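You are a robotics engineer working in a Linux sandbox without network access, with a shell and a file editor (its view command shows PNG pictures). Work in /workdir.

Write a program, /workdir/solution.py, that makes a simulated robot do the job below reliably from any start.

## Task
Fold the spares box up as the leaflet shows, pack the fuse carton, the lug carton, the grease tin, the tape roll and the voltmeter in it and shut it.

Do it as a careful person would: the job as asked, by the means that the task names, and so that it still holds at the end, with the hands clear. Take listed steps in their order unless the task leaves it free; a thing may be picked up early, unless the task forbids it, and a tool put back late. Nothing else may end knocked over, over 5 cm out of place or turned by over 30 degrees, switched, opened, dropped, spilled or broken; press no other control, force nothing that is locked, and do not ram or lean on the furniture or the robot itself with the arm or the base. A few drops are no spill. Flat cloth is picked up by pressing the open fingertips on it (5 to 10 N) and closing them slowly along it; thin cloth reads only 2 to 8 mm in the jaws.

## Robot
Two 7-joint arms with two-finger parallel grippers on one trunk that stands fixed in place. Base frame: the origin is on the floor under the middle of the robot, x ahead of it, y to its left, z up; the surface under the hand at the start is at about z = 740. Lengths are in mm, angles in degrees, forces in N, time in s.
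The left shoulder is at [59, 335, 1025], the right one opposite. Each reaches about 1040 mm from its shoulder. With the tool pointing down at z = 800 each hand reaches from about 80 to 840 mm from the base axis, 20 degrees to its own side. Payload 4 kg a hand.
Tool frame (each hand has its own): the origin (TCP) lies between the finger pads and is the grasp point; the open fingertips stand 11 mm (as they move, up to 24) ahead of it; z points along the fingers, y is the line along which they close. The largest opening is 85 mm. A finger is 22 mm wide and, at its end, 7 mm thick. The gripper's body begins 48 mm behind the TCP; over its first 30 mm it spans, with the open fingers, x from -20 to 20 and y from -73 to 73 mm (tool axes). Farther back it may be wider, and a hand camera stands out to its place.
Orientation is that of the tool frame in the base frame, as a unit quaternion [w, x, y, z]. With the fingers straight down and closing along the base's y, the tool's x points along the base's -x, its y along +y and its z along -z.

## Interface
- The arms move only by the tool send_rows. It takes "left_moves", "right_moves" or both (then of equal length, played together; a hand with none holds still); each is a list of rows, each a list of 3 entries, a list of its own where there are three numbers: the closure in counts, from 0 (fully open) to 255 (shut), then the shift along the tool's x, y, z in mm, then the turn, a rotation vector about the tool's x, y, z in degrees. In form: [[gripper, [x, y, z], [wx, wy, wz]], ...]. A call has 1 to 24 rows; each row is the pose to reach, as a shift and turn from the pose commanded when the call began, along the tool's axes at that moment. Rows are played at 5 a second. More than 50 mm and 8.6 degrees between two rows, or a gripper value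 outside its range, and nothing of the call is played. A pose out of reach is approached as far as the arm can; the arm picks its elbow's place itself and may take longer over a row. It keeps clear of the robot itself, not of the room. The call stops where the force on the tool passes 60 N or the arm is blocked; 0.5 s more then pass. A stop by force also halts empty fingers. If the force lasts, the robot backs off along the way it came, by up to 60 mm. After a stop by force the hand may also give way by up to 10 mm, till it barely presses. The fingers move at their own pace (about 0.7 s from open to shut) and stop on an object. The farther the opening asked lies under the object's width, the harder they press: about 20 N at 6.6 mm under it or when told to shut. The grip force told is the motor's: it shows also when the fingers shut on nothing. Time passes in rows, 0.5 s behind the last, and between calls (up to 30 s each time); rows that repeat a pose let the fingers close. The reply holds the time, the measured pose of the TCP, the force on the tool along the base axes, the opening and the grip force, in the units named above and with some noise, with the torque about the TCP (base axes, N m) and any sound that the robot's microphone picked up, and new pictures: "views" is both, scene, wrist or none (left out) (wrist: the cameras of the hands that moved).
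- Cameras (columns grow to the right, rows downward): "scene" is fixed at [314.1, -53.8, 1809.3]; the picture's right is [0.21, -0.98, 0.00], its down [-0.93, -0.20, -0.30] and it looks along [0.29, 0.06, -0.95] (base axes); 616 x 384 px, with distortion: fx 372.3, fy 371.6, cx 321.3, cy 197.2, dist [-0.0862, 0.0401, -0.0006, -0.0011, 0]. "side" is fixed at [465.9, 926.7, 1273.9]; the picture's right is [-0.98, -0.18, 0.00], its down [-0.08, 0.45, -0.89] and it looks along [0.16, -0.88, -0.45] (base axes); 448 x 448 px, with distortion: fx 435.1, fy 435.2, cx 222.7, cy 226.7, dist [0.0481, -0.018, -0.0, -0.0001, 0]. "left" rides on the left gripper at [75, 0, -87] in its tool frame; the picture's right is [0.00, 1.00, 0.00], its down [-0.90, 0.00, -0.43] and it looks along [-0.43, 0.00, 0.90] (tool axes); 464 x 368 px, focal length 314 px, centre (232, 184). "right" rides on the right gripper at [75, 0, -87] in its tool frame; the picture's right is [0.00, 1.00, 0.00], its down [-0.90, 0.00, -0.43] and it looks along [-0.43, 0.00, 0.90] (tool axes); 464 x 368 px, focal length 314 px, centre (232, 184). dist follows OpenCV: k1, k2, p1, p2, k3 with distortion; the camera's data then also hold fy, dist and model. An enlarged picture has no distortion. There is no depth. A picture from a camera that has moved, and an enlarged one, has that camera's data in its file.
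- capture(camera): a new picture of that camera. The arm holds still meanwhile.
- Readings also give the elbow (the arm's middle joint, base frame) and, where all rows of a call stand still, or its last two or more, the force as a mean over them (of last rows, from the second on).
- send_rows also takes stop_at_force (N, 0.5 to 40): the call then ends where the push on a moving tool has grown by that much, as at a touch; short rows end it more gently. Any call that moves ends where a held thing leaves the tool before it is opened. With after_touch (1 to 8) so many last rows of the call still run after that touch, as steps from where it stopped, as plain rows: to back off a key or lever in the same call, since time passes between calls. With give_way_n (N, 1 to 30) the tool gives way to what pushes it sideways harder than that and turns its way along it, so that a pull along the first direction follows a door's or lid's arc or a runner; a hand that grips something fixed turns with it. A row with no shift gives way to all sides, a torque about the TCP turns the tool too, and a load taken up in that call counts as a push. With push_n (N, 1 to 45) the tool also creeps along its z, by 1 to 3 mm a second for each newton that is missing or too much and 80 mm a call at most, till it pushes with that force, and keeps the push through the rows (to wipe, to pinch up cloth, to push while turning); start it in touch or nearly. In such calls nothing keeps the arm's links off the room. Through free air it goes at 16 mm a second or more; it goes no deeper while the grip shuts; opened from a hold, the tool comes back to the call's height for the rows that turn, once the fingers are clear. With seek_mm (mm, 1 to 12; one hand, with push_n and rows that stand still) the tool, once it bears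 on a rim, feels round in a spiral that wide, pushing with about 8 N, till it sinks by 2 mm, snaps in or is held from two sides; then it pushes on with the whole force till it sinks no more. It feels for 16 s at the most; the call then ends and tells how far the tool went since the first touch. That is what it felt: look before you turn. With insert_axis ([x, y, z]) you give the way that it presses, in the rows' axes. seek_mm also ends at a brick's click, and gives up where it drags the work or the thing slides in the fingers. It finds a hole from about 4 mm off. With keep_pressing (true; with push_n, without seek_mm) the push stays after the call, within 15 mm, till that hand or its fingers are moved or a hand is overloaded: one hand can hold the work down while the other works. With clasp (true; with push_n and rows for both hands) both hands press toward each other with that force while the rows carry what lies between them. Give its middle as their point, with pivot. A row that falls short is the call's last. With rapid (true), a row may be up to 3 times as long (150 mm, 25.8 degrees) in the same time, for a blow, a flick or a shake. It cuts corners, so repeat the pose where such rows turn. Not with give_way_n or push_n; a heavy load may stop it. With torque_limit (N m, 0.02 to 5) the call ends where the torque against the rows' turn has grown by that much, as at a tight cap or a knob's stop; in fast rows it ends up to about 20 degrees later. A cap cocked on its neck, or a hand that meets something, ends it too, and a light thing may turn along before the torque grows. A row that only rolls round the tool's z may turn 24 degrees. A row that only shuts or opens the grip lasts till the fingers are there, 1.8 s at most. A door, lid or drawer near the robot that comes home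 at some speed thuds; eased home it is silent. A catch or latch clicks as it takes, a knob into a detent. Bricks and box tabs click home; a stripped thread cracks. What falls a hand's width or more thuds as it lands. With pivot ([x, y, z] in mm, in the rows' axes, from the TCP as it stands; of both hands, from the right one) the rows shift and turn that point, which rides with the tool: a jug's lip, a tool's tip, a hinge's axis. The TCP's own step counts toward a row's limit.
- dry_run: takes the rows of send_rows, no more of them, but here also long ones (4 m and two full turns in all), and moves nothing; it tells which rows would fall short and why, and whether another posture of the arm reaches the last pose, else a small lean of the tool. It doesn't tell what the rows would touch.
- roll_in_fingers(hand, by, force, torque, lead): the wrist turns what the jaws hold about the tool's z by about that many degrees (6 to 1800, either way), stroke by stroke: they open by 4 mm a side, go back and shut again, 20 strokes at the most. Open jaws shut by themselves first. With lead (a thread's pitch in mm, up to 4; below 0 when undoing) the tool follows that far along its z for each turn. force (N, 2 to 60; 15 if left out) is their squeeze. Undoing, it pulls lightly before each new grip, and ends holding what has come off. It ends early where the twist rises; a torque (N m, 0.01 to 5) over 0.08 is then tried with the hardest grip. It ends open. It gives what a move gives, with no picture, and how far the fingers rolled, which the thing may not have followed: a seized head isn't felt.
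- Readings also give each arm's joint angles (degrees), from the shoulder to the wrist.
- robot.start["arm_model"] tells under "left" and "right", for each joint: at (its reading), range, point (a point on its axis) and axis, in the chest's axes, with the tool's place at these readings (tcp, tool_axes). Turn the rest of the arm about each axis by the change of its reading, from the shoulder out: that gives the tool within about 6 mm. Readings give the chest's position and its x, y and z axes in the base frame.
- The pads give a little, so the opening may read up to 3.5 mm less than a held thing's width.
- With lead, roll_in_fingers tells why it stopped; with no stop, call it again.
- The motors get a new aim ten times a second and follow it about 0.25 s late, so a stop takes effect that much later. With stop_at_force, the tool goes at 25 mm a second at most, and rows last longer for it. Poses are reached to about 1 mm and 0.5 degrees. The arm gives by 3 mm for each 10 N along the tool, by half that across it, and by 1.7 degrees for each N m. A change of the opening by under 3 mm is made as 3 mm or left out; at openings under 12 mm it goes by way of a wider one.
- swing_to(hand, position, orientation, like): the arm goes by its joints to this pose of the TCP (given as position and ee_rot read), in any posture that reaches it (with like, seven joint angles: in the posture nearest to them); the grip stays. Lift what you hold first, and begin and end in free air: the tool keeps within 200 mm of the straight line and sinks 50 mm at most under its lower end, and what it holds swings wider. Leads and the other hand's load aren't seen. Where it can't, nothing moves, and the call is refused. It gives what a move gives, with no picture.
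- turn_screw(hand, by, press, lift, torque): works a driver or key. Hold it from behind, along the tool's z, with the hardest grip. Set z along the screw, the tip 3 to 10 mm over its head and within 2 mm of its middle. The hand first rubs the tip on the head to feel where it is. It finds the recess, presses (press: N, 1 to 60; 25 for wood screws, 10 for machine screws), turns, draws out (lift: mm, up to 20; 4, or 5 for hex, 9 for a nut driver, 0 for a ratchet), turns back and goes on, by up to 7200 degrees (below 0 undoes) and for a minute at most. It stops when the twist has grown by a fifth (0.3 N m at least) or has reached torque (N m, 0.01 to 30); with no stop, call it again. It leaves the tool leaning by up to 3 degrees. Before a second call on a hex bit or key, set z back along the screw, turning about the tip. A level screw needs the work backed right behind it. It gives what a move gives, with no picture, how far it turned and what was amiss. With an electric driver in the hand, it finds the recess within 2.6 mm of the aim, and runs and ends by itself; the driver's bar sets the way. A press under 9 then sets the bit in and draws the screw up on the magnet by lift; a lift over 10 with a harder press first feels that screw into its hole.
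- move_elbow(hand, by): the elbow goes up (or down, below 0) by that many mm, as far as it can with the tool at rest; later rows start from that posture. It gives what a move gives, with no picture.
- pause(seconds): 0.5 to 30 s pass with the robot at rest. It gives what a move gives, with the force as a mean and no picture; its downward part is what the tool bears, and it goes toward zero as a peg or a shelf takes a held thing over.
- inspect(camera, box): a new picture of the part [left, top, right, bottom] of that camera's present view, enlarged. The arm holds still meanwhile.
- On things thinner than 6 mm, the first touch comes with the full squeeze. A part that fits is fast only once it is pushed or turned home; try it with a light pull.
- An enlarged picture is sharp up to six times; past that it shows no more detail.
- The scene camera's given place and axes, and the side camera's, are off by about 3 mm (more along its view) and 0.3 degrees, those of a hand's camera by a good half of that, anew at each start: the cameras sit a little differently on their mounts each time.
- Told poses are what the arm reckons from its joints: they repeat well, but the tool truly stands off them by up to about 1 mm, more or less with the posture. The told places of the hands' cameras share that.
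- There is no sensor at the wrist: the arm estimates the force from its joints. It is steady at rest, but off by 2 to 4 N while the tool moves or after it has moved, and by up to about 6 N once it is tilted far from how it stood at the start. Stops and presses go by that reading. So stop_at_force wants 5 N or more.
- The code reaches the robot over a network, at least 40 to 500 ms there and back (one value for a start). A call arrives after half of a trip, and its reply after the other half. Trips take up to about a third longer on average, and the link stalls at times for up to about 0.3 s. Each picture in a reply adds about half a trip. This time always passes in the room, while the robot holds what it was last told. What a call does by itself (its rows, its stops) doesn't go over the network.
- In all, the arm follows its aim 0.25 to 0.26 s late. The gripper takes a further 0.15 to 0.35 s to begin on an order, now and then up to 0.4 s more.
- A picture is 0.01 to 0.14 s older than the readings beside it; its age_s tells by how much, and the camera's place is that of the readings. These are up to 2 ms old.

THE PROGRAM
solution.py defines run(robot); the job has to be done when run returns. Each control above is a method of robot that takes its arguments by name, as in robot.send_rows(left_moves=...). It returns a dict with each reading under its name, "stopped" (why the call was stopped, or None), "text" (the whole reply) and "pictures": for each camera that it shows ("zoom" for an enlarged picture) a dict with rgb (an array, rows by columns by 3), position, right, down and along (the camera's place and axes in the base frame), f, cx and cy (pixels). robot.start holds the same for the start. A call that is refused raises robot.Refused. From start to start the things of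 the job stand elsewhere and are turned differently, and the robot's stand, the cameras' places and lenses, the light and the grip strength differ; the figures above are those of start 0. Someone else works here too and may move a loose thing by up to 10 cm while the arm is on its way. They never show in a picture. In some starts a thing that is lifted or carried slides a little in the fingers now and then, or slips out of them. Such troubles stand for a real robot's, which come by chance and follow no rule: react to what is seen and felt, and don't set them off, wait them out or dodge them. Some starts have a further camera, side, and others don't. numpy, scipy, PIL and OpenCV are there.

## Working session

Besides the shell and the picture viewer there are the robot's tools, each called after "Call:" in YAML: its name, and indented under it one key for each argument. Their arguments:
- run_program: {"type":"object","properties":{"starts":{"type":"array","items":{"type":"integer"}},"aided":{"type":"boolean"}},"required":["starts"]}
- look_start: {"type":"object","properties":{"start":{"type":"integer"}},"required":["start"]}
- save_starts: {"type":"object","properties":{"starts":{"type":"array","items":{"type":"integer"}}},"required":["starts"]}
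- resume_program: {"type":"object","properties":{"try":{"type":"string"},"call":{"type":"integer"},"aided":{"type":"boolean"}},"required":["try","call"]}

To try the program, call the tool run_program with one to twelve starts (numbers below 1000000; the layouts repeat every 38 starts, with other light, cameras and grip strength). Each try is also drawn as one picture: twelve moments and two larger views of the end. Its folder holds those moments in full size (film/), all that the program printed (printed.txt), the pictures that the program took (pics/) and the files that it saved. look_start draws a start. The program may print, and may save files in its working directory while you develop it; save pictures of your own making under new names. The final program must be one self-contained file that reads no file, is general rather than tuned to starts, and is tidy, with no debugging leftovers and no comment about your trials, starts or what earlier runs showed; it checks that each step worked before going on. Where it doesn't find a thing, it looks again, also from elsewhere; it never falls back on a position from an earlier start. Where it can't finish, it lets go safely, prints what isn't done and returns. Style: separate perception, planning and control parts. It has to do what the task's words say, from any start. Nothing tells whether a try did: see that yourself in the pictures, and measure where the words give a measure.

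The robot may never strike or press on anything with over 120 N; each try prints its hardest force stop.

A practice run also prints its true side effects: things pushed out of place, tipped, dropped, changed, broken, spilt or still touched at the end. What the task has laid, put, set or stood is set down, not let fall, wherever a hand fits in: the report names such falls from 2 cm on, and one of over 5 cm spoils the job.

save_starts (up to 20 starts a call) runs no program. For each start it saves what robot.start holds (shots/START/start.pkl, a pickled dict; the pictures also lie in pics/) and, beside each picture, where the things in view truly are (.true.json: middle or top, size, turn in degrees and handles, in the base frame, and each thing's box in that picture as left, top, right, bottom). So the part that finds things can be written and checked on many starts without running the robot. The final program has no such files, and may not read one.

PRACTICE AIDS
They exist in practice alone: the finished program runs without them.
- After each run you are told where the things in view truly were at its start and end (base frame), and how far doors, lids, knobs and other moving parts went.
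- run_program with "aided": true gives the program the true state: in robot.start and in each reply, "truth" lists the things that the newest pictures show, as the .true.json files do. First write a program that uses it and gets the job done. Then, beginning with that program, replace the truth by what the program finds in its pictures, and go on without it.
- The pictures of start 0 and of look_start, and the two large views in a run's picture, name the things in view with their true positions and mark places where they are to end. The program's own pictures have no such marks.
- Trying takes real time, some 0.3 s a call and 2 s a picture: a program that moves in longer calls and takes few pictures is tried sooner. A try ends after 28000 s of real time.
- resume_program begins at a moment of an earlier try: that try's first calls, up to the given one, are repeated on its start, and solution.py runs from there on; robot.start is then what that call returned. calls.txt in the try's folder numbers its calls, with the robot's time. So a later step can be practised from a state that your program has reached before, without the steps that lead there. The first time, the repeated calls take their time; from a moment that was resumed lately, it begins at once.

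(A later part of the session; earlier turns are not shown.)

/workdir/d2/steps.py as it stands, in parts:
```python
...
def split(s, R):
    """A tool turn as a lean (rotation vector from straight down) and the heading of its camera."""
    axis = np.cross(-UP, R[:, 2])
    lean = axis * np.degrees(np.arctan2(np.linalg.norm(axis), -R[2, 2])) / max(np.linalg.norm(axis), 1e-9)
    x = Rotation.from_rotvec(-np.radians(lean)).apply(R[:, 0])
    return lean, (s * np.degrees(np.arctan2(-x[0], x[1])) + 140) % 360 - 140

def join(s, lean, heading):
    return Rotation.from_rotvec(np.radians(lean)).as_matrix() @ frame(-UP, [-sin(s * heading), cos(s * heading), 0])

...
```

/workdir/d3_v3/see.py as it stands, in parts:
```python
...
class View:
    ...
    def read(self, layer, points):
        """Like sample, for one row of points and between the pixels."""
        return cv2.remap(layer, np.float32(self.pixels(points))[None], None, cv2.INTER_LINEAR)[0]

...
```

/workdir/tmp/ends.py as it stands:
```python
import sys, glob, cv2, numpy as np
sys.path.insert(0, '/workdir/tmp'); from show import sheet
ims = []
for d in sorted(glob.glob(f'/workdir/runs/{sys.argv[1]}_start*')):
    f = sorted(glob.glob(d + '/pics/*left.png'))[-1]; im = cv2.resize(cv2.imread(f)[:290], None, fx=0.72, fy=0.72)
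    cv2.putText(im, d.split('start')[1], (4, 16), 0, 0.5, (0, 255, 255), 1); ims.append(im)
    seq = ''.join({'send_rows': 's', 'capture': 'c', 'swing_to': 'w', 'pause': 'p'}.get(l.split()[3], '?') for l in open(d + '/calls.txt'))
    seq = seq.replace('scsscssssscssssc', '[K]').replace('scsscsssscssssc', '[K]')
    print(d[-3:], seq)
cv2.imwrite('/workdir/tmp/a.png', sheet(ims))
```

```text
truly, at the start (base frame, mm): spares box middle [364.0, 13.0, 741.0], turned -103.0 degrees; fuse carton middle [451.0, 245.0, 749.0], turned -13.0 degrees; spares box inside top [366.0, 12.0, 743.0], turned -103.0 degrees; lug carton middle [561.0, 227.0, 750.0], turned 56.0 degrees; grease tin middle [465.0, 346.0, 749.0], turned 60.0 degrees; tape roll middle [314.0, -276.0, 749.0], turned 36.0 degrees; voltmeter middle [352.0, -177.0, 750.0], turned 164.0 degrees; leaflet middle [744.0, 384.0, 873.0], turned -83.0 degrees; spares box right back ear middle [431.0, -129.0, 741.0], turned to 0.0 degrees (shut 90.0, open 0.0); spares box right lid wing middle [526.0, -140.0, 741.0], turned to 0.0 degrees (shut 90.0, open 0.0); spares box right side middle [337.0, -108.0, 741.0], turned to 0.0 degrees (shut 90.0, open 0.0); spares box left back ear middle [485.0, 113.0, 741.0], turned to 0.0 degrees (shut 90.0, open 0.0); spares box left side middle [391.0, 134.0, 741.0], turned to 0.0 degrees (shut 90.0, open 0.0); spares box back wall middle [459.0, -8.0, 741.0], turned to -0.0 degrees (shut 90.0, open 0.0); spares box left lid wing middle [576.0, 82.0, 741.0], turned to 0.0 degrees (shut 90.0, open 0.0); spares box lid middle [548.0, -28.0, 741.0], turned to 0.0 degrees (shut 90.0, open 0.0)
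truly, at the end (base frame, mm): spares box middle [491.0, -77.0, 741.0], turned -88.0 degrees; fuse carton middle [460.0, -123.0, 752.0], turned 92.0 degrees; spares box inside top [493.0, -77.0, 743.0], turned -88.0 degrees; lug carton middle [456.0, -34.0, 753.0], turned 92.0 degrees; grease tin middle [517.0, -18.0, 752.0], turned 100.0 degrees; tape roll middle [520.0, -71.0, 752.0], turned 75.0 degrees; voltmeter middle [518.0, -137.0, 753.0], turned -178.0 degrees; spares box left back ear middle [560.0, 2.0, 764.0], turned to 89.4 degrees (shut 90.0, open 0.0); spares box right back ear middle [565.0, -151.0, 764.0], turned to 89.4 degrees (shut 90.0, open 0.0); spares box left lid wing middle [493.0, 20.0, 766.0], turned to 91.1 degrees (shut 90.0, open 0.0); spares box right lid wing middle [499.0, -174.0, 766.0], turned to 87.6 degrees (shut 90.0, open 0.0); spares box left side middle [488.0, 25.0, 764.0], turned to 89.6 degrees (shut 90.0, open 0.0); spares box right side middle [495.0, -178.0, 764.0], turned to 89.6 degrees (shut 90.0, open 0.0); spares box lid middle [498.0, -77.0, 784.0], turned to 94.6 degrees (shut 90.0, open 0.0); spares box back wall middle [566.0, -74.0, 764.0], turned to 87.7 degrees (shut 90.0, open 0.0); spares box left front ear middle [418.0, -6.0, 764.0], turned to 89.6 degrees (shut 90.0, open 0.0)
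truly, parts that move: spares box right back ear turns from 90 (shut) to 0 (open) degrees: 0 at the start, -29.1 to 151.8 on the way, 89.4 at the end; spares box right lid wing turns from 90 (shut) to 0 (open) degrees: 0 at the start, 0 to 148.7 on the way, 87.6 at the end; spares box right side turns from 90 (shut) to 0 (open) degrees: 0 at the start, -0.1 to 147.1 on the way, 89.6 at the end; spares box left back ear turns from 90 (shut) to 0 (open) degrees: 0 at the start, -28.1 to 152.4 on the way, 89.4 at the end; spares box left side turns from 90 (shut) to 0 (open) degrees: 0 at the start, -0.1 to 146.8 on the way, 89.6 at the end; spares box back wall turns from 90 (shut) to 0 (open) degrees: -0 at the start, -0.2 to 90.5 on the way, 87.7 at the end; spares box left lid wing turns from 90 (shut) to 0 (open) degrees: 0 at the start, 0 to 157.7 on the way, 91.1 at the end; spares box lid turns from 90 (shut) to 0 (open) degrees: 0 at the start, -0.4 to 94.6 on the way, 94.6 at the end
The box is folded, packed and shut.

start 207: the program ran to its end; ended at 578 s after 264 calls; force stops 0; side effects: none; picture: runs/083_start207/film.png
truly, at the start (base frame, mm): spares box middle [409.0, -111.0, 741.0], turned -94.0 degrees; fuse carton middle [455.0, 222.0, 749.0], turned 94.0 degrees; spares box inside top [411.0, -111.0, 743.0], turned -94.0 degrees; lug carton middle [476.0, 110.0, 750.0], turned 108.0 degrees; grease tin middle [390.0, 98.0, 749.0], turned -34.0 degrees; tape roll middle [543.0, -424.0, 749.0], turned 18.0 degrees; voltmeter middle [529.0, -333.0, 750.0], turned 91.0 degrees; spares box right back ear middle [498.0, -241.0, 741.0], turned to 0.0 degrees (shut 90.0, open 0.0); spares box right side middle [402.0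, -235.0, 741.0], turned to 0.0 degrees (shut 90.0, open 0.0); spares box left back ear middle [513.0, 6.0, 741.0], turned to 0.0 degrees (shut 90.0, open 0.0); spares box right lid wing middle [593.0, -237.0, 741.0], turned to 0.0 degrees (shut 90.0, open 0.0); spares box left side middle [417.0, 13.0, 741.0], turned to 0.0 degrees (shut 90.0, open 0.0); spares box left lid wing middle [607.0, -9.0, 741.0], turned to 0.0 degrees (shut 90.0, open 0.0); spares box back wall middle [506.0, -117.0, 741.0], turned to -0.0 degrees (shut 90.0, open 0.0); spares box right front ear middle [303.0, -229.0, 741.0], turned to -0.0 degrees (shut 90.0, open 0.0); spares box lid middle [597.0, -123.0, 741.0], turned to -0.0 degrees (shut 90.0, open 0.0)
truly, at the end (base frame, mm): spares box middle [491.0, -71.0, 741.0], turned -89.0 degrees; fuse carton middle [458.0, -117.0, 752.0], turned 91.0 degrees; spares box inside top [492.0, -71.0, 743.0], turned -89.0 degrees; lug carton middle [460.0, -29.0, 753.0], turned 91.0 degrees; grease tin middle [518.0, -11.0, 752.0], turned 3.0 degrees; tape roll middle [518.0, -64.0, 752.0], turned 63.0 degrees; voltmeter middle [520.0, -129.0, 753.0], turned 1.0 degrees; spares box left back ear middle [560.0, 6.0, 764.0], turned to 89.5 degrees (shut 90.0, open 0.0); spares box right back ear middle [563.0, -146.0, 764.0], turned to 89.5 degrees (shut 90.0, open 0.0); spares box left lid wing middle [493.0, 25.0, 766.0], turned to 93.3 degrees (shut 90.0, open 0.0); spares box right lid wing middle [496.0, -169.0, 766.0], turned to 87.6 degrees (shut 90.0, open 0.0); spares box left side middle [489.0, 30.0, 764.0], turned to 89.8 degrees (shut 90.0, open 0.0); spares box right side middle [492.0, -173.0, 764.0], turned to 89.5 degrees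 (shut 90.0, open 0.0); spares box lid middle [497.0, -71.0, 784.0], turned to 93.8 degrees (shut 90.0, open 0.0); spares box back wall middle [565.0, -70.0, 764.0], turned to 88.6 degrees (shut 90.0, open 0.0); spares box left front ear middle [418.0, 0.0, 764.0], turned to 89.6 degrees (shut 90.0, open 0.0)
truly, parts that move: spares box right back ear turns from 90 (shut) to 0 (open) degrees: 0 at the start, -34.4 to 151.3 on the way, 89.5 at the end; spares box right side turns from 90 (shut) to 0 (open) degrees: 0 at the start, -0.1 to 148.3 on the way, 89.5 at the end; spares box left back ear turns from 90 (shut) to 0 (open) degrees: 0 at the start, -28.8 to 153.7 on the way, 89.5 at the end; spares box right lid wing turns from 90 (shut) to 0 (open) degrees: 0 at the start, 0 to 150.1 on the way, 87.6 at the end; spares box left side turns from 90 (shut) to 0 (open) degrees: 0 at the start, -0.1 to 147 on the way, 89.8 at the end; spares box left lid wing turns from 90 (shut) to 0 (open) degrees: 0 at the start, 0 to 161.1 on the way, 93.3 at the end; spares box back wall turns from 90 (shut) to 0 (open) degrees: -0 at the start, -0.2 to 90.5 on the way, 88.6 at the end; spares box right front ear turns from 90 (shut) to 0 (open) degrees: -0 at the start, -34.5 to 150.9 on the way, 89.6 at the end
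The box is folded, packed and shut.

start 208: the program ran to its end; ended at 534 s after 285 calls; force stops 0; side effects: none; picture: runs/083_start208/film.png
truly, at the start (base frame, mm): spares box middle [494.0, 27.0, 741.0], turned -95.0 degrees; fuse carton middle [380.0, 296.0, 749.0], turned 79.0 degrees; spares box inside top [495.0, 26.0, 743.0], turned -95.0 degrees; lug carton middle [442.0, 378.0, 750.0], turned -21.0 degrees; grease tin middle [564.0, 279.0, 749.0], turned 160.0 degrees; tape roll middle [556.0, -262.0, 749.0], turned -109.0 degrees; voltmeter middle [359.0, -177.0, 750.0], turned -166.0 degrees; spares box right back ear middle [578.0, -106.0, 741.0], turned to 0.0 degrees (shut 90.0, open 0.0); spares box right side middle [482.0, -97.0, 741.0], turned to 0.0 degrees (shut 90.0, open 0.0); spares box right lid wing middle [673.0, -105.0, 741.0], turned to 0.0 degrees (shut 90.0, open 0.0); spares box right front ear middle [383.0, -87.0, 741.0], turned to -0.0 degrees (shut 90.0, open 0.0); spares box back wall middle [590.0, 17.0, 741.0], turned to -0.0 degrees (shut 90.0, open 0.0); spares box left side middle [505.0, 150.0, 741.0], turned to 0.0 degrees (shut 90.0, open 0.0); spares box left front ear middle [406.0, 159.0, 741.0], turned to -0.0 degrees (shut 90.0, open 0.0); spares box lid middle [681.0, 9.0, 741.0], turned to 0.0 degrees (shut 90.0, open 0.0); spares box front wall middle [397.0, 36.0, 741.0], turned to -0.0 degrees (shut 90.0, open 0.0)
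truly, at the end (base frame, mm): spares box middle [488.0, -52.0, 741.0], turned -90.0 degrees; fuse carton middle [454.0, -96.0, 752.0], turned 90.0 degrees; spares box inside top [490.0, -52.0, 743.0], turned -90.0 degrees; lug carton middle [458.0, -8.0, 753.0], turned -90.0 degrees; grease tin middle [517.0, 9.0, 752.0], turned -166.0 degrees; tape roll middle [518.0, -48.0, 752.0], turned -76.0 degrees; voltmeter middle [513.0, -112.0, 753.0], turned 179.0 degrees; spares box right back ear middle [559.0, -129.0, 764.0], turned to 89.5 degrees (shut 90.0, open 0.0); spares box left back ear middle [560.0, 23.0, 764.0], turned to 89.5 degrees (shut 90.0, open 0.0); spares box left lid wing middle [493.0, 44.0, 766.0], turned to 92.0 degrees (shut 90.0, open 0.0); spares box right lid wing middle [492.0, -150.0, 766.0], turned to 88.1 degrees (shut 90.0, open 0.0); spares box left side middle [489.0, 49.0, 764.0], turned to 90.0 degrees (shut 90.0, open 0.0); spares box right side middle [488.0, -154.0, 764.0], turned to 89.5 degrees (shut 90.0, open 0.0); spares box lid middle [494.0, -52.0, 784.0], turned to 93.7 degrees (shut 90.0, open 0.0); spares box back wall middle [563.0, -53.0, 764.0], turned to 88.7 degrees (shut 90.0, open 0.0); spares box left front ear middle [418.0, 21.0, 764.0], turned to 89.6 degrees (shut 90.0, open 0.0)
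truly, parts that move: spares box right back ear turns from 90 (shut) to 0 (open) degrees: 0 at the start, -27.9 to 153.2 on the way, 89.5 at the end; spares box right side turns from 90 (shut) to 0 (open) degrees: 0 at the start, -0.1 to 146.6 on the way, 89.5 at the end; spares box right lid wing turns from 90 (shut) to 0 (open) degrees: 0 at the start, 0 to 153.9 on the way, 88.1 at the end; spares box right front ear turns from 90 (shut) to 0 (open) degrees: -0 at the start, -27.9 to 151.9 on the way, 89.6 at the end; spares box back wall turns from 90 (shut) to 0 (open) degrees: -0 at the start, -0.1 to 90.5 on the way, 88.7 at the end; spares box left side turns from 90 (shut) to 0 (open) degrees: 0 at the start, -0.1 to 147.9 on the way, 90 at the end; spares box left front ear turns from 90 (shut) to 0 (open) degrees: -0 at the start, -32.7 to 152.5 on the way, 89.6 at the end; spares box lid turns from 90 (shut) to 0 (open) degrees: 0 at the start, -0.5 to 93.7 on the way, 93.7 at the end
The box is folded, packed and shut.
```

```bash
cd /workdir; cmp solution.py tmp/solution_v3.py && echo same; python tmp/ends.py 083; wc -l solution.py
```

```text
same
193 sscccs[K]swcccs[K]scccssswcccssscccsccsccsssssccssssccsspssspssccsspssspssccsspssspssccwwssssspssssssssssccwsssssspssssccssspssccssspssccs[K]s[K]s[K]s[K]sscssccs[K]sccccwwssssccssssspsscc
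194 swwscccs[K]scccssscccsccsccsssssccssssccsspssspssccsspssspssccsspssspssccwwssssspsssssssssccsssssspssssccssspssccssspssccs[K]s[K]s[K]s[K]s[K]sccccwwssssccssssspsscc
195 swwscccs[K]swcccs[K]scccssscccsccsccsssssccssssccsspssspssccsspssspssccsspssspssccwwssssspssssssssssccwsssssspssssccssspssccssspssccs[K]sscsscsssssscsccs[K]s[K]s[K]s[K]sccccwssssccssssspsscc
196 sscccssscccsccsccsssssccssssccsspssspssccsspssspssccsspssspssccwwssssspsssssssssccwsssssspssssccssspssccssspssccs[K]s[K]s[K]s[K]s[K]sccccwssssccssssspsscc
198 swscccssscccsccsccsssssccssssccsspssspssccsspssspssccsspssspssccwwssssspsssssssssccwsssssspssssccssspssccssspssccs[K]s[K]s[K]s[K]s[K]sccccwwssssccssssspsscc
201 swscccs[K]swcccs[K]scccssscccsccsccsssssccssssccsspssspssccsspssspssccsspssspssccwwssssspssssssssssccwwsssssspssssccssspssccssspssccs[K]s[K]sscsscssssssccs[K]s[K]s[K]sccccwwssssccssssspsscc
202 sscccs[K]scccssscccsccsccsssssccssssccsspssspssccsspssspssccsspssspssccwwssssspsssssssssccwsssssspssssccssspssccssspssccs[K]s[K]s[K]s[K]s[K]sccccwwssssccssssspsscc
203 swscccs[K]scccssscccs[K]scccssswcccsccsccsssssccssssccsspssspssccsspssspssccsspssspssccwwssssspsssssssssccwwsssssspssssccssspssccssspssccs[K]s[K]sscsscssccs[K]s[K]s[K]sccccwwssssccssssspsscc
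204 sscccssscccsccsccsssssccssssccsspssspssccsspssspssccsspssspssccwwssssspsssssssssccwsssssspssssccssspssccssspssccs[K]s[K]s[K]s[K]s[K]sccccwwssssccssssspsscc
206 swscccs[K]swcccssscccsccsccsssssccssssccsspssspssccsspssspssccsspssspssccwwssssspsssssssssccwsssssspssssccssspssccssspssccs[K]s[K]sscsscsssssscsccswwcccs[K]s[K]s[K]sccccwwssssccssssspsscc
207 swscccs[K]swcccs[K]scccssscccsccsccsssssccssssccsspssspssccsspssspssccsspssspssccwwssssspsssssssssccwsssssspssssccssspssccssspssccs[K]s[K]s[K]s[K]s[K]sccccwwssssccssssspsscc
208 swwscccs[K]swcccssscccs[K]swcccsccsccsssssccssssccsspssspssccsspssspssccsspssspssccwwssssspsssssssssssccwwsssssssssssssccwsssssspssssccssspssccssspssccs[K]s[K]s[K]s[K]s[K]sccccwwssssccssssspsscc
1630 solution.py
```

View /workdir/tmp/a.png

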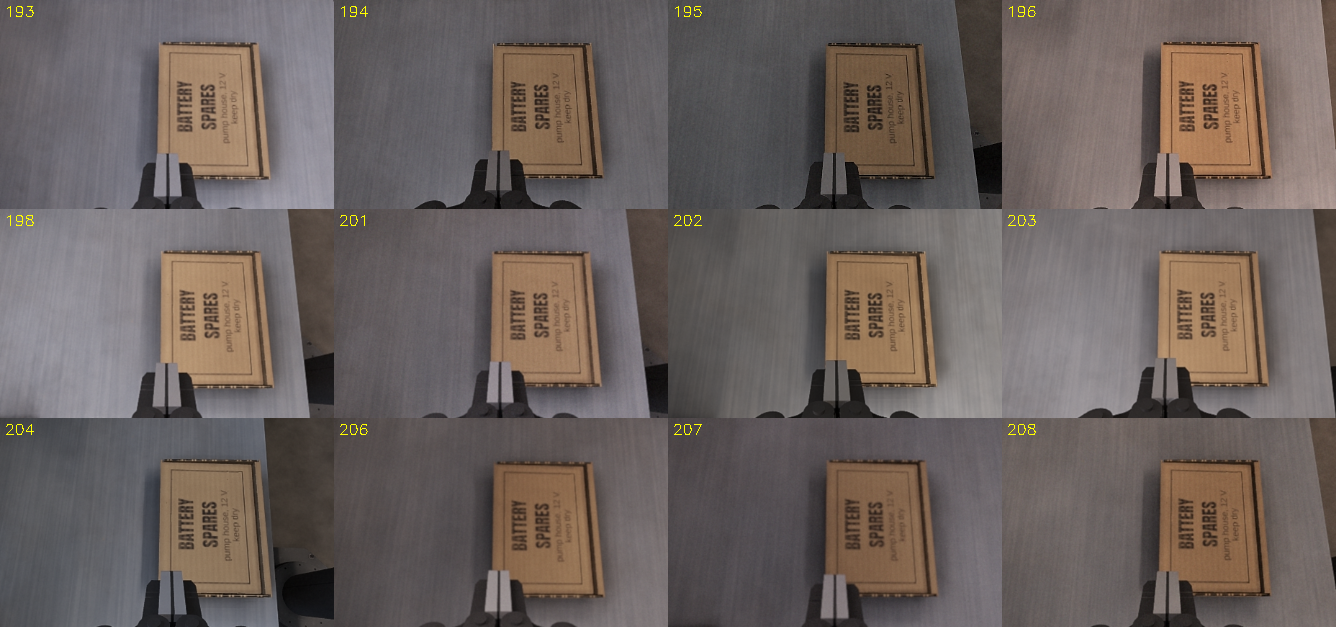

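```bash
cd /workdir; cat tmp/ends.py; ls; ls -d */083* 2>/dev/null | head -20
```

```text
import sys, glob, cv2, numpy as np
sys.path.insert(0, '/workdir/tmp'); from show import sheet
ims = []
for d in sorted(glob.glob(f'/workdir/runs/{sys.argv[1]}_start*')):
    f = sorted(glob.glob(d + '/pics/*left.png'))[-1]; im = cv2.resize(cv2.imread(f)[:290], None, fx=0.72, fy=0.72)
    cv2.putText(im, d.split('start')[1], (4, 16), 0, 0.5, (0, 255, 255), 1); ims.append(im)
    seq = ''.join({'send_rows': 's', 'capture': 'c', 'swing_to': 'w', 'pause': 'p'}.get(l.split()[3], '?') for l in open(d + '/calls.txt'))
    seq = seq.replace('scsscssssscssssc', '[K]').replace('scsscsssscssssc', '[K]')
    print(d[-3:], seq)
cv2.imwrite('/workdir/tmp/a.png', sheet(ims))
__pycache__
d2
d3
d3_before_cast
d3_before_fallen
d3_before_tidy
d3_run063
d3_run069
d3_v3
dev
pics
runs
shots
solution.py
start0
tmp
runs/083_start193
runs/083_start194
runs/083_start195
runs/083_start196
runs/083_start198
runs/083_start201
runs/083_start202
runs/083_start203
runs/083_start204
runs/083_start206
runs/083_start207
runs/083_start208
```

```bash
cd /workdir; for s in 195 201 203 206 208; do echo "=== $s"; ls runs/083_start$s; cat runs/083_start$s/printed.txt; done; grep -n "def pick\|def pack\|def take\|def place\|def grasp\|def carry" solution.py
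```

```text
=== 195
calls.txt
film
film.png
pics
printed.txt
solution.py
The box is folded, packed and shut.
=== 201
calls.txt
film
film.png
pics
printed.txt
solution.py
The box is folded, packed and shut.
=== 203
calls.txt
film
film.png
pics
printed.txt
solution.py
The box is folded, packed and shut.
=== 206
calls.txt
film
film.png
pics
printed.txt
solution.py
The box is folded, packed and shut.
=== 208
calls.txt
film
film.png
pics
printed.txt
solution.py
The box is folded, packed and shut.
604:def placed(point, R, tool_point=TIP, grip=SHUT):
1052:def take_side(hands, front_way):
1253:def take_posture(arms):
1349:    def take(self, jaws):
1461:    def carry(self, name, goal):
1478:    def place_blank(self):
1496:    def pack(self):
```

```bash
cd /workdir; cat d3/job.py
```

```text
# ======================================================================== control: looking, sliding and carrying

ELBOW_UP = vec(-9, 21, 0, 75, -25, 88, 101)     # joint angles for the first lookout
ELBOW_OUT = vec(-40, 62, -79, 87, 31, 54, 52)   # and for the pose over the box
LOOKOUTS = [(250, 520), (420, 470), (310, 600), (170, 440)]     # aside and ahead of the robot
HOVER = 95                                      # height of the fingertips while a spare is looked at or carried
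GRASP = 6                                       # height of the fingertips over the foot of a held spare


def lookout(s, number=0):
    """A pose from which a hand's camera sees much of the table."""
    aside, ahead = LOOKOUTS[number % len(LOOKOUTS)]
    return placed(vec(s * aside, ahead, 340), hand(s, INWARD, 25), grip=OPEN)


def take_posture(arms):
    """Bring both hands high over the table, cameras inward, elbows up and wrists the right way round."""
    hands, ways = Hands(arms, WORK), {}
    for s in NAME:
        here = hands.aim(s)
        here = here.shifted(0, 0, max(0, 240 - here.at(TIP)[2]))
        lean, heading = lean_and_heading(s, here.R)
        rolls = INWARD - heading + vec(-360, 0, 360)
        roll = rolls[np.abs(arms.joints(s)[6] + rolls - ELBOW_UP[6]).argmin()]
        ways[s] = [Pose(here.p, rotation(lean) @ hand(s, heading + part), OPEN) for part in span(0, roll, 92)]
        ways[s].append(lookout(s))
    hands.go(ways)
    settle_posture(arms, ELBOW_UP, 25)


def settle_posture(arms, posture, leeway):
    """Swing an arm whose joints have strayed from a posture back into it; its hand stays where it is."""
    for s in NAME:
        if np.abs(arms.joints(s) - posture).max() > leeway:
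            arms.swing(s, arms.aim[s], posture)


def withdraw(arms):
    """Let go of whatever card is pinched and draw both hands back from the table, as far as they get."""
    hands = Hands(arms, WORK)

    def loosened(s):
        opening = arms.opening(s)
        return hands.aim(s).gripping(closure(min(85, opening + 20))) if opening > 2 else hands.aim(s)

    def drawn_back(s):
        return hands.aim(s) * Pose(-35 * UP, np.eye(3))

    def raised(s):
        return hands.aim(s).shifted(0, 0, max(0, 130 - hands.aim(s).at(TIP)[2]))
    for pose in (loosened, drawn_back, raised):
        with contextlib.suppress(Blocked):
            hands.go({s: [pose(s)] for s in NAME})


def slide_blank(arms, first, last):
    """Hold the blank lightly between two fingers, by opposite edges, and slide it."""
    turn = wrap(last.yaw - first.yaw)
    quarter = rotation(UP * 90 * round((SQUARE - first.yaw - turn / 2) / 90))
    length = apart(first, last) + 2 * abs(turn)

    def at(s, t, gap, height=0.2):
        frame, outward = on_table(*between(first, last, t)), s * quarter @ X
        edge = max(HOLDS, key=lambda point: point @ outward)
        R = frame.R.T @ in_reach(s, frame * placed(edge, quarter @ hand(s, INWARD))).R
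        return WORK.inverse() * frame * grounded(touching(edge + gap * outward, outward, R), height)
    hands = Hands(arms, WORK)
    hands.reach({s: [at(s, 0, 9, height) for height in (30, 8)] for s in NAME}, 60)
    hands.go({s: [at(s, 0, gap) for gap in (9, 4, 0, -2.5)] + [at(s, t, -2.5) for t in span(0, 1, 15 / max(30, length))]
              + [at(s, 1, -2.5), at(s, 1, 3), at(s, 1, 9), at(s, 1, 9, 30)] for s in NAME})


class Carrier:
    """One hand that carries one spare."""

    def __init__(self, arms, eyes, s, name):
        self.arms, self.eyes, self.s, self.name = arms, eyes, s, name
        self.hands, self.spare = Hands(arms, WORK), SPARES[name]
        self.width = self.spare.width if self.spare.jaws else self.spare.length

    def over(self, spot, jaws, height, play):
        """The hand over a spot, with its fingertips at that height and its jaws that much wider than the spare."""
        pose = upright(self.s, spot.x, spot.y, height + tip_depth(self.width + max(play, 0)) - TIP[2], jaws)
        return WORK.inverse() * in_reach(self.s, pose).gripping(closure(self.width + play))

    def go(self, *way):
        self.hands.go({self.s: way})

    def feel(self, pose):
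        return self.arms.feel(self.s, WORK * pose)

    def grip(self, play):
        self.go(self.hands.aim(self.s).gripping(closure(self.width + play)))

    def rise(self):
        here = self.hands.aim(self.s)
        self.go(*(here.shifted(0, 0, t * (HOVER - here.at(TIP)[2])) for t in (0.17, 0.5, 1)))

    def holds(self):
        """Whether the spare is in the jaws; if it isn't, it counts as fallen."""
        held = abs(self.arms.opening(self.s) - self.width) < 4.5
        if not held:
            self.eyes.fallen.add(self.name)
        return held

    def make_way(self, *spots):
        """Take the other hand aside, well beyond where this one is and the spots that it is going to."""
        s = self.s
        across = max(s * place[1] for place in (self.arms.aim[s].p, *spots))
        self.hands.reach({-s: [lookout(-s).shifted(-s * max(50, across - 20), 0, -100)]}, HOVER)

    def take(self, jaws):
        """Pick the spare up, looking at it twice on the way down; tells whether it is held."""
        s, spot = self.s, self.eyes.spares[self.name]
        floor = self.eyes.floor(spot)
        play = 8 if floor else 14
        self.hands.reach({s: [self.over(spot, jaws, HOVER, play)]}, HOVER)
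        for leeway, height in ((25, 55 if floor else 34), (8, floor + GRASP)):
            seen = self.eyes.look_at_spare(s, self.name, floor)
            if not seen or apart(seen, spot) > leeway:
                break
            jaws += 0 if self.spare.round else wrap(seen.yaw - spot.yaw, 180)
            spot = seen
            self.go(self.over(spot, jaws, min(self.hands.aim(s).at(TIP)[2], 55), play))
            if self.feel(self.over(spot, jaws, height, play)) > 3:
                break
        else:
            self.grip(-9)
            if self.holds():
                self.rise()
                return self.holds()
            self.grip(play)
        self.rise()
        return False

    def put(self, goal, jaws):
        """Set the spare down at its goal, allowing for how it sits in the jaws; tells whether it is let go."""
        s, floor = self.s, self.eyes.floor(goal)
        self.hands.reach({s: [self.over(goal, jaws, 75, -9)]}, HOVER - 10)
        if not self.holds():
            return True
        seen = self.eyes.look_at_spare(s, self.name, 75 - GRASP)
        along = self.arms.aim[s].R[:2, 0]
        slid = np.subtract(seen[:2], goal[:2]) @ along if seen else 0
        if 3 < abs(slid) < 25:
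            goal = Spot(*(goal[:2] - slid * along), goal.yaw)
        self.go(self.over(goal, jaws, 62 if floor else 30, -9))
        landed = self.feel(self.over(goal, jaws, floor + GRASP - 1, -9)) < 12
        if landed:
            self.grip(7)
        self.rise()
        return landed or not self.holds()


# ======================================================================== the job


class Unfinished(Exception):
    """The job can't be carried on."""


# What the lid may look like: shut, come over, fallen half way back, and open.
LID_STATES = [dict(zip(('back wall', 'lid', 'lid flap'), angles))
              for angles in ((88, 93, 85), (88, 58, 62), (45, 30, 70), (10, 15, 70))]


def both(*parts):
    return [f'{NAME[s]} {part}' for s in NAME for part in parts]


class Job:
    """The steps of the job; each looks at what it has done, and tries again if that isn't enough."""

    def __init__(self, robot):
        self.arms = Arms(robot)
        self.eyes = Eyes(self.arms)

    @property
    def hands(self):
        return Hands(self.arms, on_table(*self.eyes.box))

    def angle(self, crease):
        return self.eyes.angles.get(crease, 0)

    def attempt(self, action, *arguments):
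        """Carry out an action; if it is blocked, draw back, and leave it to the next look to judge."""
        try:
            return action(*arguments)
        except Blocked:
            withdraw(self.arms)

    # ---------------------------------------------------------------- looking

    def survey(self, wanted=()):
        """Look over the table, and again from elsewhere as long as something isn't found."""
        for number in range(len(LOOKOUTS) + 1):
            self.attempt(Hands(self.arms, WORK).part, {s: lookout(s, number) for s in NAME})
            if number == 0:
                settle_posture(self.arms, ELBOW_UP, 25)
            self.eyes.survey()
            missing = [name for name in wanted if name not in self.eyes.spares] + ['box'] * (not self.eyes.box)
            if not missing and self.eyes.stand:
                return
        if missing:
            raise Unfinished(f'the {missing[0]} is not found')

    def hover_over_box(self, y=60, height=190):
        self.attempt(self.hands.part, {s: placed(vec(s * 100, y, height), hand(s, INWARD, 38)) for s in NAME})
        self.arms.drop_drift()

    def overlook(self, *guesses, y=60, height=190):
        """Look down on the box from both sides, and measure its place and the creases that the guesses name."""
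        for ahead, higher in ((0, 0), (-30, 70), (30, 30)):
            self.hover_over_box(y + ahead, height + higher)
            if min(self.arms.joints(s)[5] for s in NAME) < 0:
                self.survey()
                self.hover_over_box(y + ahead, height + higher)
            if self.eyes.look_at_box(*guesses):
                return
        raise Unfinished('the box is not seen well enough')

    # ---------------------------------------------------------------- moving things

    def carry(self, name, goal):
        """One try at bringing a spare to a goal; tells whether it is seen there."""
        eyes, origin = self.eyes, self.eyes.spares[name]
        s, pick, place = plan_grasp(name, eyes.spares, eyes.stand, eyes.box, goal, self.arms.aim)
        carrier = Carrier(self.arms, eyes, s, name)
        carrier.make_way(origin, goal)
        if not carrier.take(pick):
            return False
        for spot, jaws in ((goal, place), (origin, pick)):
            with contextlib.suppress(Blocked):
                if carrier.put(spot, jaws):
                    break
        else:
            raise Unfinished(f'the {name} could not be set down')
        seen = eyes.look_at_spare(s, name, eyes.floor(goal))
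        return bool(seen) and apart(seen, goal) < 10

    def place_blank(self):
        """Slide the blank square in front of the robot, setting aside the spares that lie in its way."""
        eyes, route = self.eyes, []
        for _ in range(24):
            self.survey(SPARES)
            route = route or plan_route(eyes.box, eyes.spares, eyes.stand)[1:]
            here = eyes.box
            if len(route) > 1 and apart(here, route[0]) < 15 and abs(wrap(route[0].yaw - here.yaw)) < 5:
                route.pop(0)
            blockers, turn = in_the_way([here] + route, eyes.spares), abs(wrap(route[0].yaw - here.yaw))
            if blockers:
                self.attempt(self.carry, blockers[0], parking(blockers[0], eyes.spares, eyes.stand, [here] + route))
            elif apart(here, route[0]) > 15 or turn > 5:
                self.attempt(slide_blank, self.arms, here, between(here, route[0], 1 / np.ceil(max(turn, 1) / 45)))
            else:
                return
        raise Unfinished('the blank could not be brought into place')

    def pack(self):
        """Put the spares in the box one by one, till a look into it shows them all."""
        packed = []
        for _ in range(16):
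            left = [name for name in SPARES if name not in packed]
            if not left:
                self.overlook({})
                packed = self.eyes.look_into_box()
                if len(packed) == len(SPARES):
                    return
                continue
            name, box = left[0], self.eyes.box
            if name not in self.eyes.spares:
                self.survey([name])
            goal = Spot(*on_table(*box).at([*SPARES[name].place, 0])[:2], box.yaw + SPARES[name].yaw)
            if self.attempt(self.carry, name, goal):
                packed.append(name)
            else:
                self.overlook({})
        raise Unfinished('not all the spares are in the box')

    # ---------------------------------------------------------------- folding

    def spread_elbows(self):
        """A hand that leans toward the robot draws its elbow over the robot's middle, unless that starts far out."""
        settle_posture(self.arms, ELBOW_OUT, 10)

    def fold_sides(self):
        """Start the crease of each side by tilting the blank about it, then fold both up."""
        sides = {s: NAME[s] + ' side' for s in NAME}
        self.hover_over_box()
        self.eyes.calibrate()
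        self.overlook(dict.fromkeys(sides.values(), 0))
        flat = dict(self.eyes.angles)
        for _ in range(8):
            started = [s for s in NAME if self.angle(sides[s]) - flat[sides[s]] >= 7]
            left = [s for s in NAME if self.angle(sides[s]) < 68]
            if not left:
                return
            expected = {side: self.angle(side) for side in sides.values()}
            if not started:
                self.attempt(tilt_by_edge, self.hands)
            elif len(started) == 1:
                self.attempt(tilt_by_side, self.hands, started[0])
            else:
                for s in left:
                    self.attempt(fold_side, self.hands, s)
                expected = {**dict.fromkeys(sides.values(), 84), **dict.fromkeys(both('front ear', 'back ear'), -12)}
            self.overlook(expected)
        raise Unfinished('the sides are not folded up')

    def fold_ears(self):
        """Fold in both ears of each side."""
        for s in NAME:
            ears = {-1: NAME[s] + ' front ear', 1: NAME[s] + ' back ear'}
            for _ in range(3):
                for end in [end for end in ears if self.angle(ears[end]) < 65]:
                    self.attempt(fold_ear, self.hands, s, end)
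                self.overlook({NAME[s] + ' side': 80, **dict.fromkeys(ears.values(), 88)})
                if min(map(self.angle, ears.values())) >= 65:
                    break
            else:
                raise Unfinished(f'the {NAME[s]} ears are not folded in')

    def lock_front_wall(self):
        """Roll the front wall over the ears till its tabs click home and it stays upright by itself."""
        locked = {'front wall': 89, 'wall top': 82, 'inner wall': 97, **dict.fromkeys(both('side'), 89)}
        for force in (10, 45, 45, 45, 45):       # gently at first
            self.spread_elbows()
            self.attempt(make_front_wall, self.hands, self.angle('front wall') > 30, force)
            self.overlook(locked)
            if self.arms.clicks >= 2 and self.angle('front wall') > 75:
                return
        raise Unfinished('the front wall is not locked')

    def fold_lid(self):
        """Fold the lid's flap and both of its wings in."""
        for part, usual, least in [('lid flap', 59, 35)] + [(wing, 87, 65) for wing in both('lid wing')]:
            for _ in range(3):
                if part == 'lid flap':
                    self.spread_elbows()
                    self.attempt(fold_flap, self.hands)
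                else:
                    self.attempt(fold_wing, self.hands, LEFT if 'left' in part else RIGHT, self.angle('back wall'))
                self.overlook({part: usual, 'back wall': 17}, y=130)
                if self.angle(part) >= least:
                    break
            else:
                raise Unfinished(f'the {part} is not folded')

    def lid_turn(self):
        """How far the lid has come over: 0 when it lies flat on the table, 180 when it is shut."""
        return self.angle('back wall') + self.angle('lid')

    def close_lid(self):
        """One try at shutting the box; the flap is tucked in only once the lid is seen to have come over."""
        if self.lid_turn() < 130:
            box = self.eyes.box
            self.spread_elbows()
            lower_lid(self.hands, self.angle('back wall'), self.angle('lid'))
            if not self.eyes.look_at_box(*LID_STATES[1:]) or self.lid_turn() < 130:
                raise Blocked('the lid has not come over')
            if apart(box, self.eyes.box) < 6:       # it hasn't moved, and the look from above was the better one
                self.eyes.box = box
        tuck_flap(self.hands)

    def shut(self):
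        """Shut the lid, till it is seen to lie on the box with its flap turned in."""
        for _ in range(3):
            self.attempt(self.close_lid)
            self.overlook(*LID_STATES, height=225)
            if self.lid_turn() > 170 and self.angle('lid flap') > 55:
                return
        raise Unfinished('the lid is not shut')

    def begin(self):
        """Take a first look with the pictures at hand, and bring the arms into their working posture."""
        self.eyes.survey(self.arms.robot.start['pictures'])
        take_posture(self.arms)


def run(robot):
    job = Job(robot)
    steps = [('look round', job.begin), ('make room', job.place_blank), ('fold the sides', job.fold_sides),
             ('fold the ears', job.fold_ears), ('lock the front wall', job.lock_front_wall),
             ('fold the flap and the wings', job.fold_lid), ('pack the spares', job.pack), ('shut the lid', job.shut)]
    for number, (_, step) in enumerate(steps):
        try:
            step()
        except (Blocked, Unfinished, robot.Refused) as reason:
            print(f'Stopped: {reason}. Not done:', ', '.join(name for name, _ in steps[number:]))
            with contextlib.suppress(robot.Refused):
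                withdraw(job.arms)
            return
    print('The box is folded, packed and shut.')
```

```bash
cd /workdir; for s in 195 201 203 206; do echo "=== $s"; python - <<EOF
lines = open('runs/083_start$s/calls.txt').read().splitlines()
seq = ''.join({'send_rows': 's', 'capture': 'c', 'swing_to': 'w', 'pause': 'p'}.get(l.split()[3], '?') for l in lines)
import re
i = seq.rfind('pssccs')
j = seq.find('sscssc', i+20)
print(i, len(lines))
for l in lines[i+4:i+75]: print(l[:150])
EOF
done 2>&1 | head -90; ls runs/083_start195/pics | head -200 | tr '\n' ' '
```

```text
=== 195
153 281
158 333.1 s capture
159 336.0 s send_rows
160 339.1 s send_rows
161 339.3 s capture
162 340.3 s send_rows
163 341.8 s send_rows
164 341.9 s capture
165 342.9 s send_rows
166 344.3 s send_rows
167 346.1 s send_rows
168 347.7 s send_rows
169 350.7 s send_rows
170 350.9 s capture
171 352.0 s send_rows
172 354.8 s send_rows
173 356.6 s send_rows
174 357.9 s send_rows
175 358.1 s capture
176 359.5 s send_rows
177 363.1 s send_rows
178 363.3 s capture
179 364.2 s send_rows
180 365.7 s send_rows
181 365.9 s capture
182 366.9 s send_rows
183 368.2 s send_rows
184 369.4 s send_rows
185 370.9 s send_rows
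186 373.7 s send_rows
187 374.9 s send_rows
188 375.1 s capture
189 378.3 s send_rows
190 378.5 s capture
191 378.8 s capture
192 381.5 s send_rows
193 384.8 s send_rows
194 384.9 s capture
195 386.1 s send_rows
196 387.7 s send_rows
197 387.9 s capture
198 388.9 s send_rows
199 390.1 s send_rows
200 391.4 s send_rows
201 393.0 s send_rows
202 394.9 s send_rows
203 395.0 s capture
204 396.0 s send_rows
205 398.8 s send_rows
206 400.1 s send_rows
207 401.5 s send_rows
208 401.7 s capture
209 403.1 s send_rows
210 405.6 s send_rows
211 405.7 s capture
212 406.9 s send_rows
213 408.4 s send_rows
214 408.6 s capture
215 409.6 s send_rows
216 411.1 s send_rows
217 412.6 s send_rows
218 414.5 s send_rows
219 417.4 s send_rows
220 417.6 s capture
221 418.6 s send_rows
222 421.4 s send_rows
223 422.6 s send_rows
224 423.9 s send_rows
225 424.1 s capture
226 429.0 s send_rows
227 431.8 s send_rows
228 431.9 s capture
=== 201
153 280
158 319.7 s capture
159 322.5 s send_rows
160 325.4 s send_rows
161 325.5 s capture
162 326.5 s send_rows
163 327.9 s send_rows
164 328.0 s capture
165 328.8 s send_rows
166 330.1 s send_rows
167 331.8 s send_rows
168 333.2 s send_rows
169 336.0 s send_rows
170 336.1 s capture
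171 336.9 s send_rows
172 339.7 s send_rows
000_left.json 000_left.png 000_right.json 000_right.png 000_scene.json 000_scene.png 000_side.json 000_side.png 006_left.json 006_left.png 007_right.json 007_right.png 008_scene.json 008_scene.png 012_left.json 012_left.png 015_left.json 015_left.png 023_left.json 023_left.png 029_left.json 029_left.png 033_left.json 033_left.png 034_right.json 034_right.png 035_scene.json 035_scene.png 039_right.json 039_right.png 042_right.json 042_right.png 049_right.json 049_right.png 056_right.json 056_right.png 058_left.json 058_left.png 059_right.json 059_right.png 060_scene.json 060_scene.png 065_left.json 065_left.png 066_right.json 066_right.png 067_scene.json 067_scene.png 069_left.json 069_left.png 070_right.json 070_right.png 073_left.json 073_left.png 074_right.json 074_right.png 082_left.json 082_left.png 083_right.json 083_right.png 090_left.json 090_left.png 091_right.json 091_right.png 105_left.json 105_left.png 106_right.json 106_right.png 119_left.json 119_left.png 120_right.json 120_right.png 132_left.json 132_left.png 133_right.json 133_right.png 156_left.json 156_left.png 158_right.json 158_right.png 173_left.json 173_left.png 174_right.json 174_right.png 182_left.json 182_left.png 183_right.json 183_right.png 191_left.json 191_left.png 192_right.json 192_right.png 195_left.json 195_left.png 198_left.json 198_left.png 205_left.json 205_left.png 210_left.json 210_left.png 213_left.json 213_left.png 216_left.json 216_left.png 224_left.json 224_left.png 226_left.json 226_left.png 227_right.json 227_right.png 230_left.json 230_left.png 233_left.json 233_left.png 240_left.json 240_left.png 245_left.json 245_left.png 248_left.json 248_left.png 251_left.json 251_left.png 258_left.json 258_left.png 263_left.json 263_left.png 266_right.json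 266_right.png 270_right.json 270_right.png 276_right.json 276_right.png 281_right.json 281_right.png 285_right.json 285_right.png 288_right.json 288_right.png 294_right.json 294_right.png 299_right.json 299_right.png 301_left.json 301_left.png 302_right.json 302_right.png 303_left.json 303_left.png 304_right.json 304_right.png 311_left.json 311_left.png 312_right.json 312_right.png 322_left.json 322_left.png 323_right.json 323_right.png 
```

```bash
cd /workdir; cat > tmp/repicks.py <<'EOF'
import sys, glob, cv2, re, numpy as np
sys.path.insert(0, '/workdir/tmp')
rows = []
for s in (195, 201, 203, 206):
    d = f'/workdir/runs/083_start{s}'
    seq = ''.join({'send_rows': 's', 'capture': 'c', 'swing_to': 'w', 'pause': 'p'}.get(l.split()[3], '?') for l in open(d + '/calls.txt'))
    masked = re.sub('scsscssssscssssc|scsscsssscssssc', lambda m: 'K' * len(m.group()), seq)
    i = masked.find('Ksscssc') + 1
    n = seq[:i].count('c')
    pics = [f for f in sorted(glob.glob(d + '/pics/*.png')) if not f.split('/')[-1].startswith('000')]
    ims = []
    for f in pics[n:n + 7]:
        im = cv2.resize(cv2.imread(f), (278, 220)); cv2.putText(im, f'{s} ' + f.split('/')[-1], (4, 16), 0, 0.5, (0, 255, 255), 1); ims.append(im)
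    rows.append(np.hstack(ims))
cv2.imwrite('/workdir/tmp/b.png', np.vstack(rows))
EOF
python tmp/repicks.py
```

```text
(no output)
```

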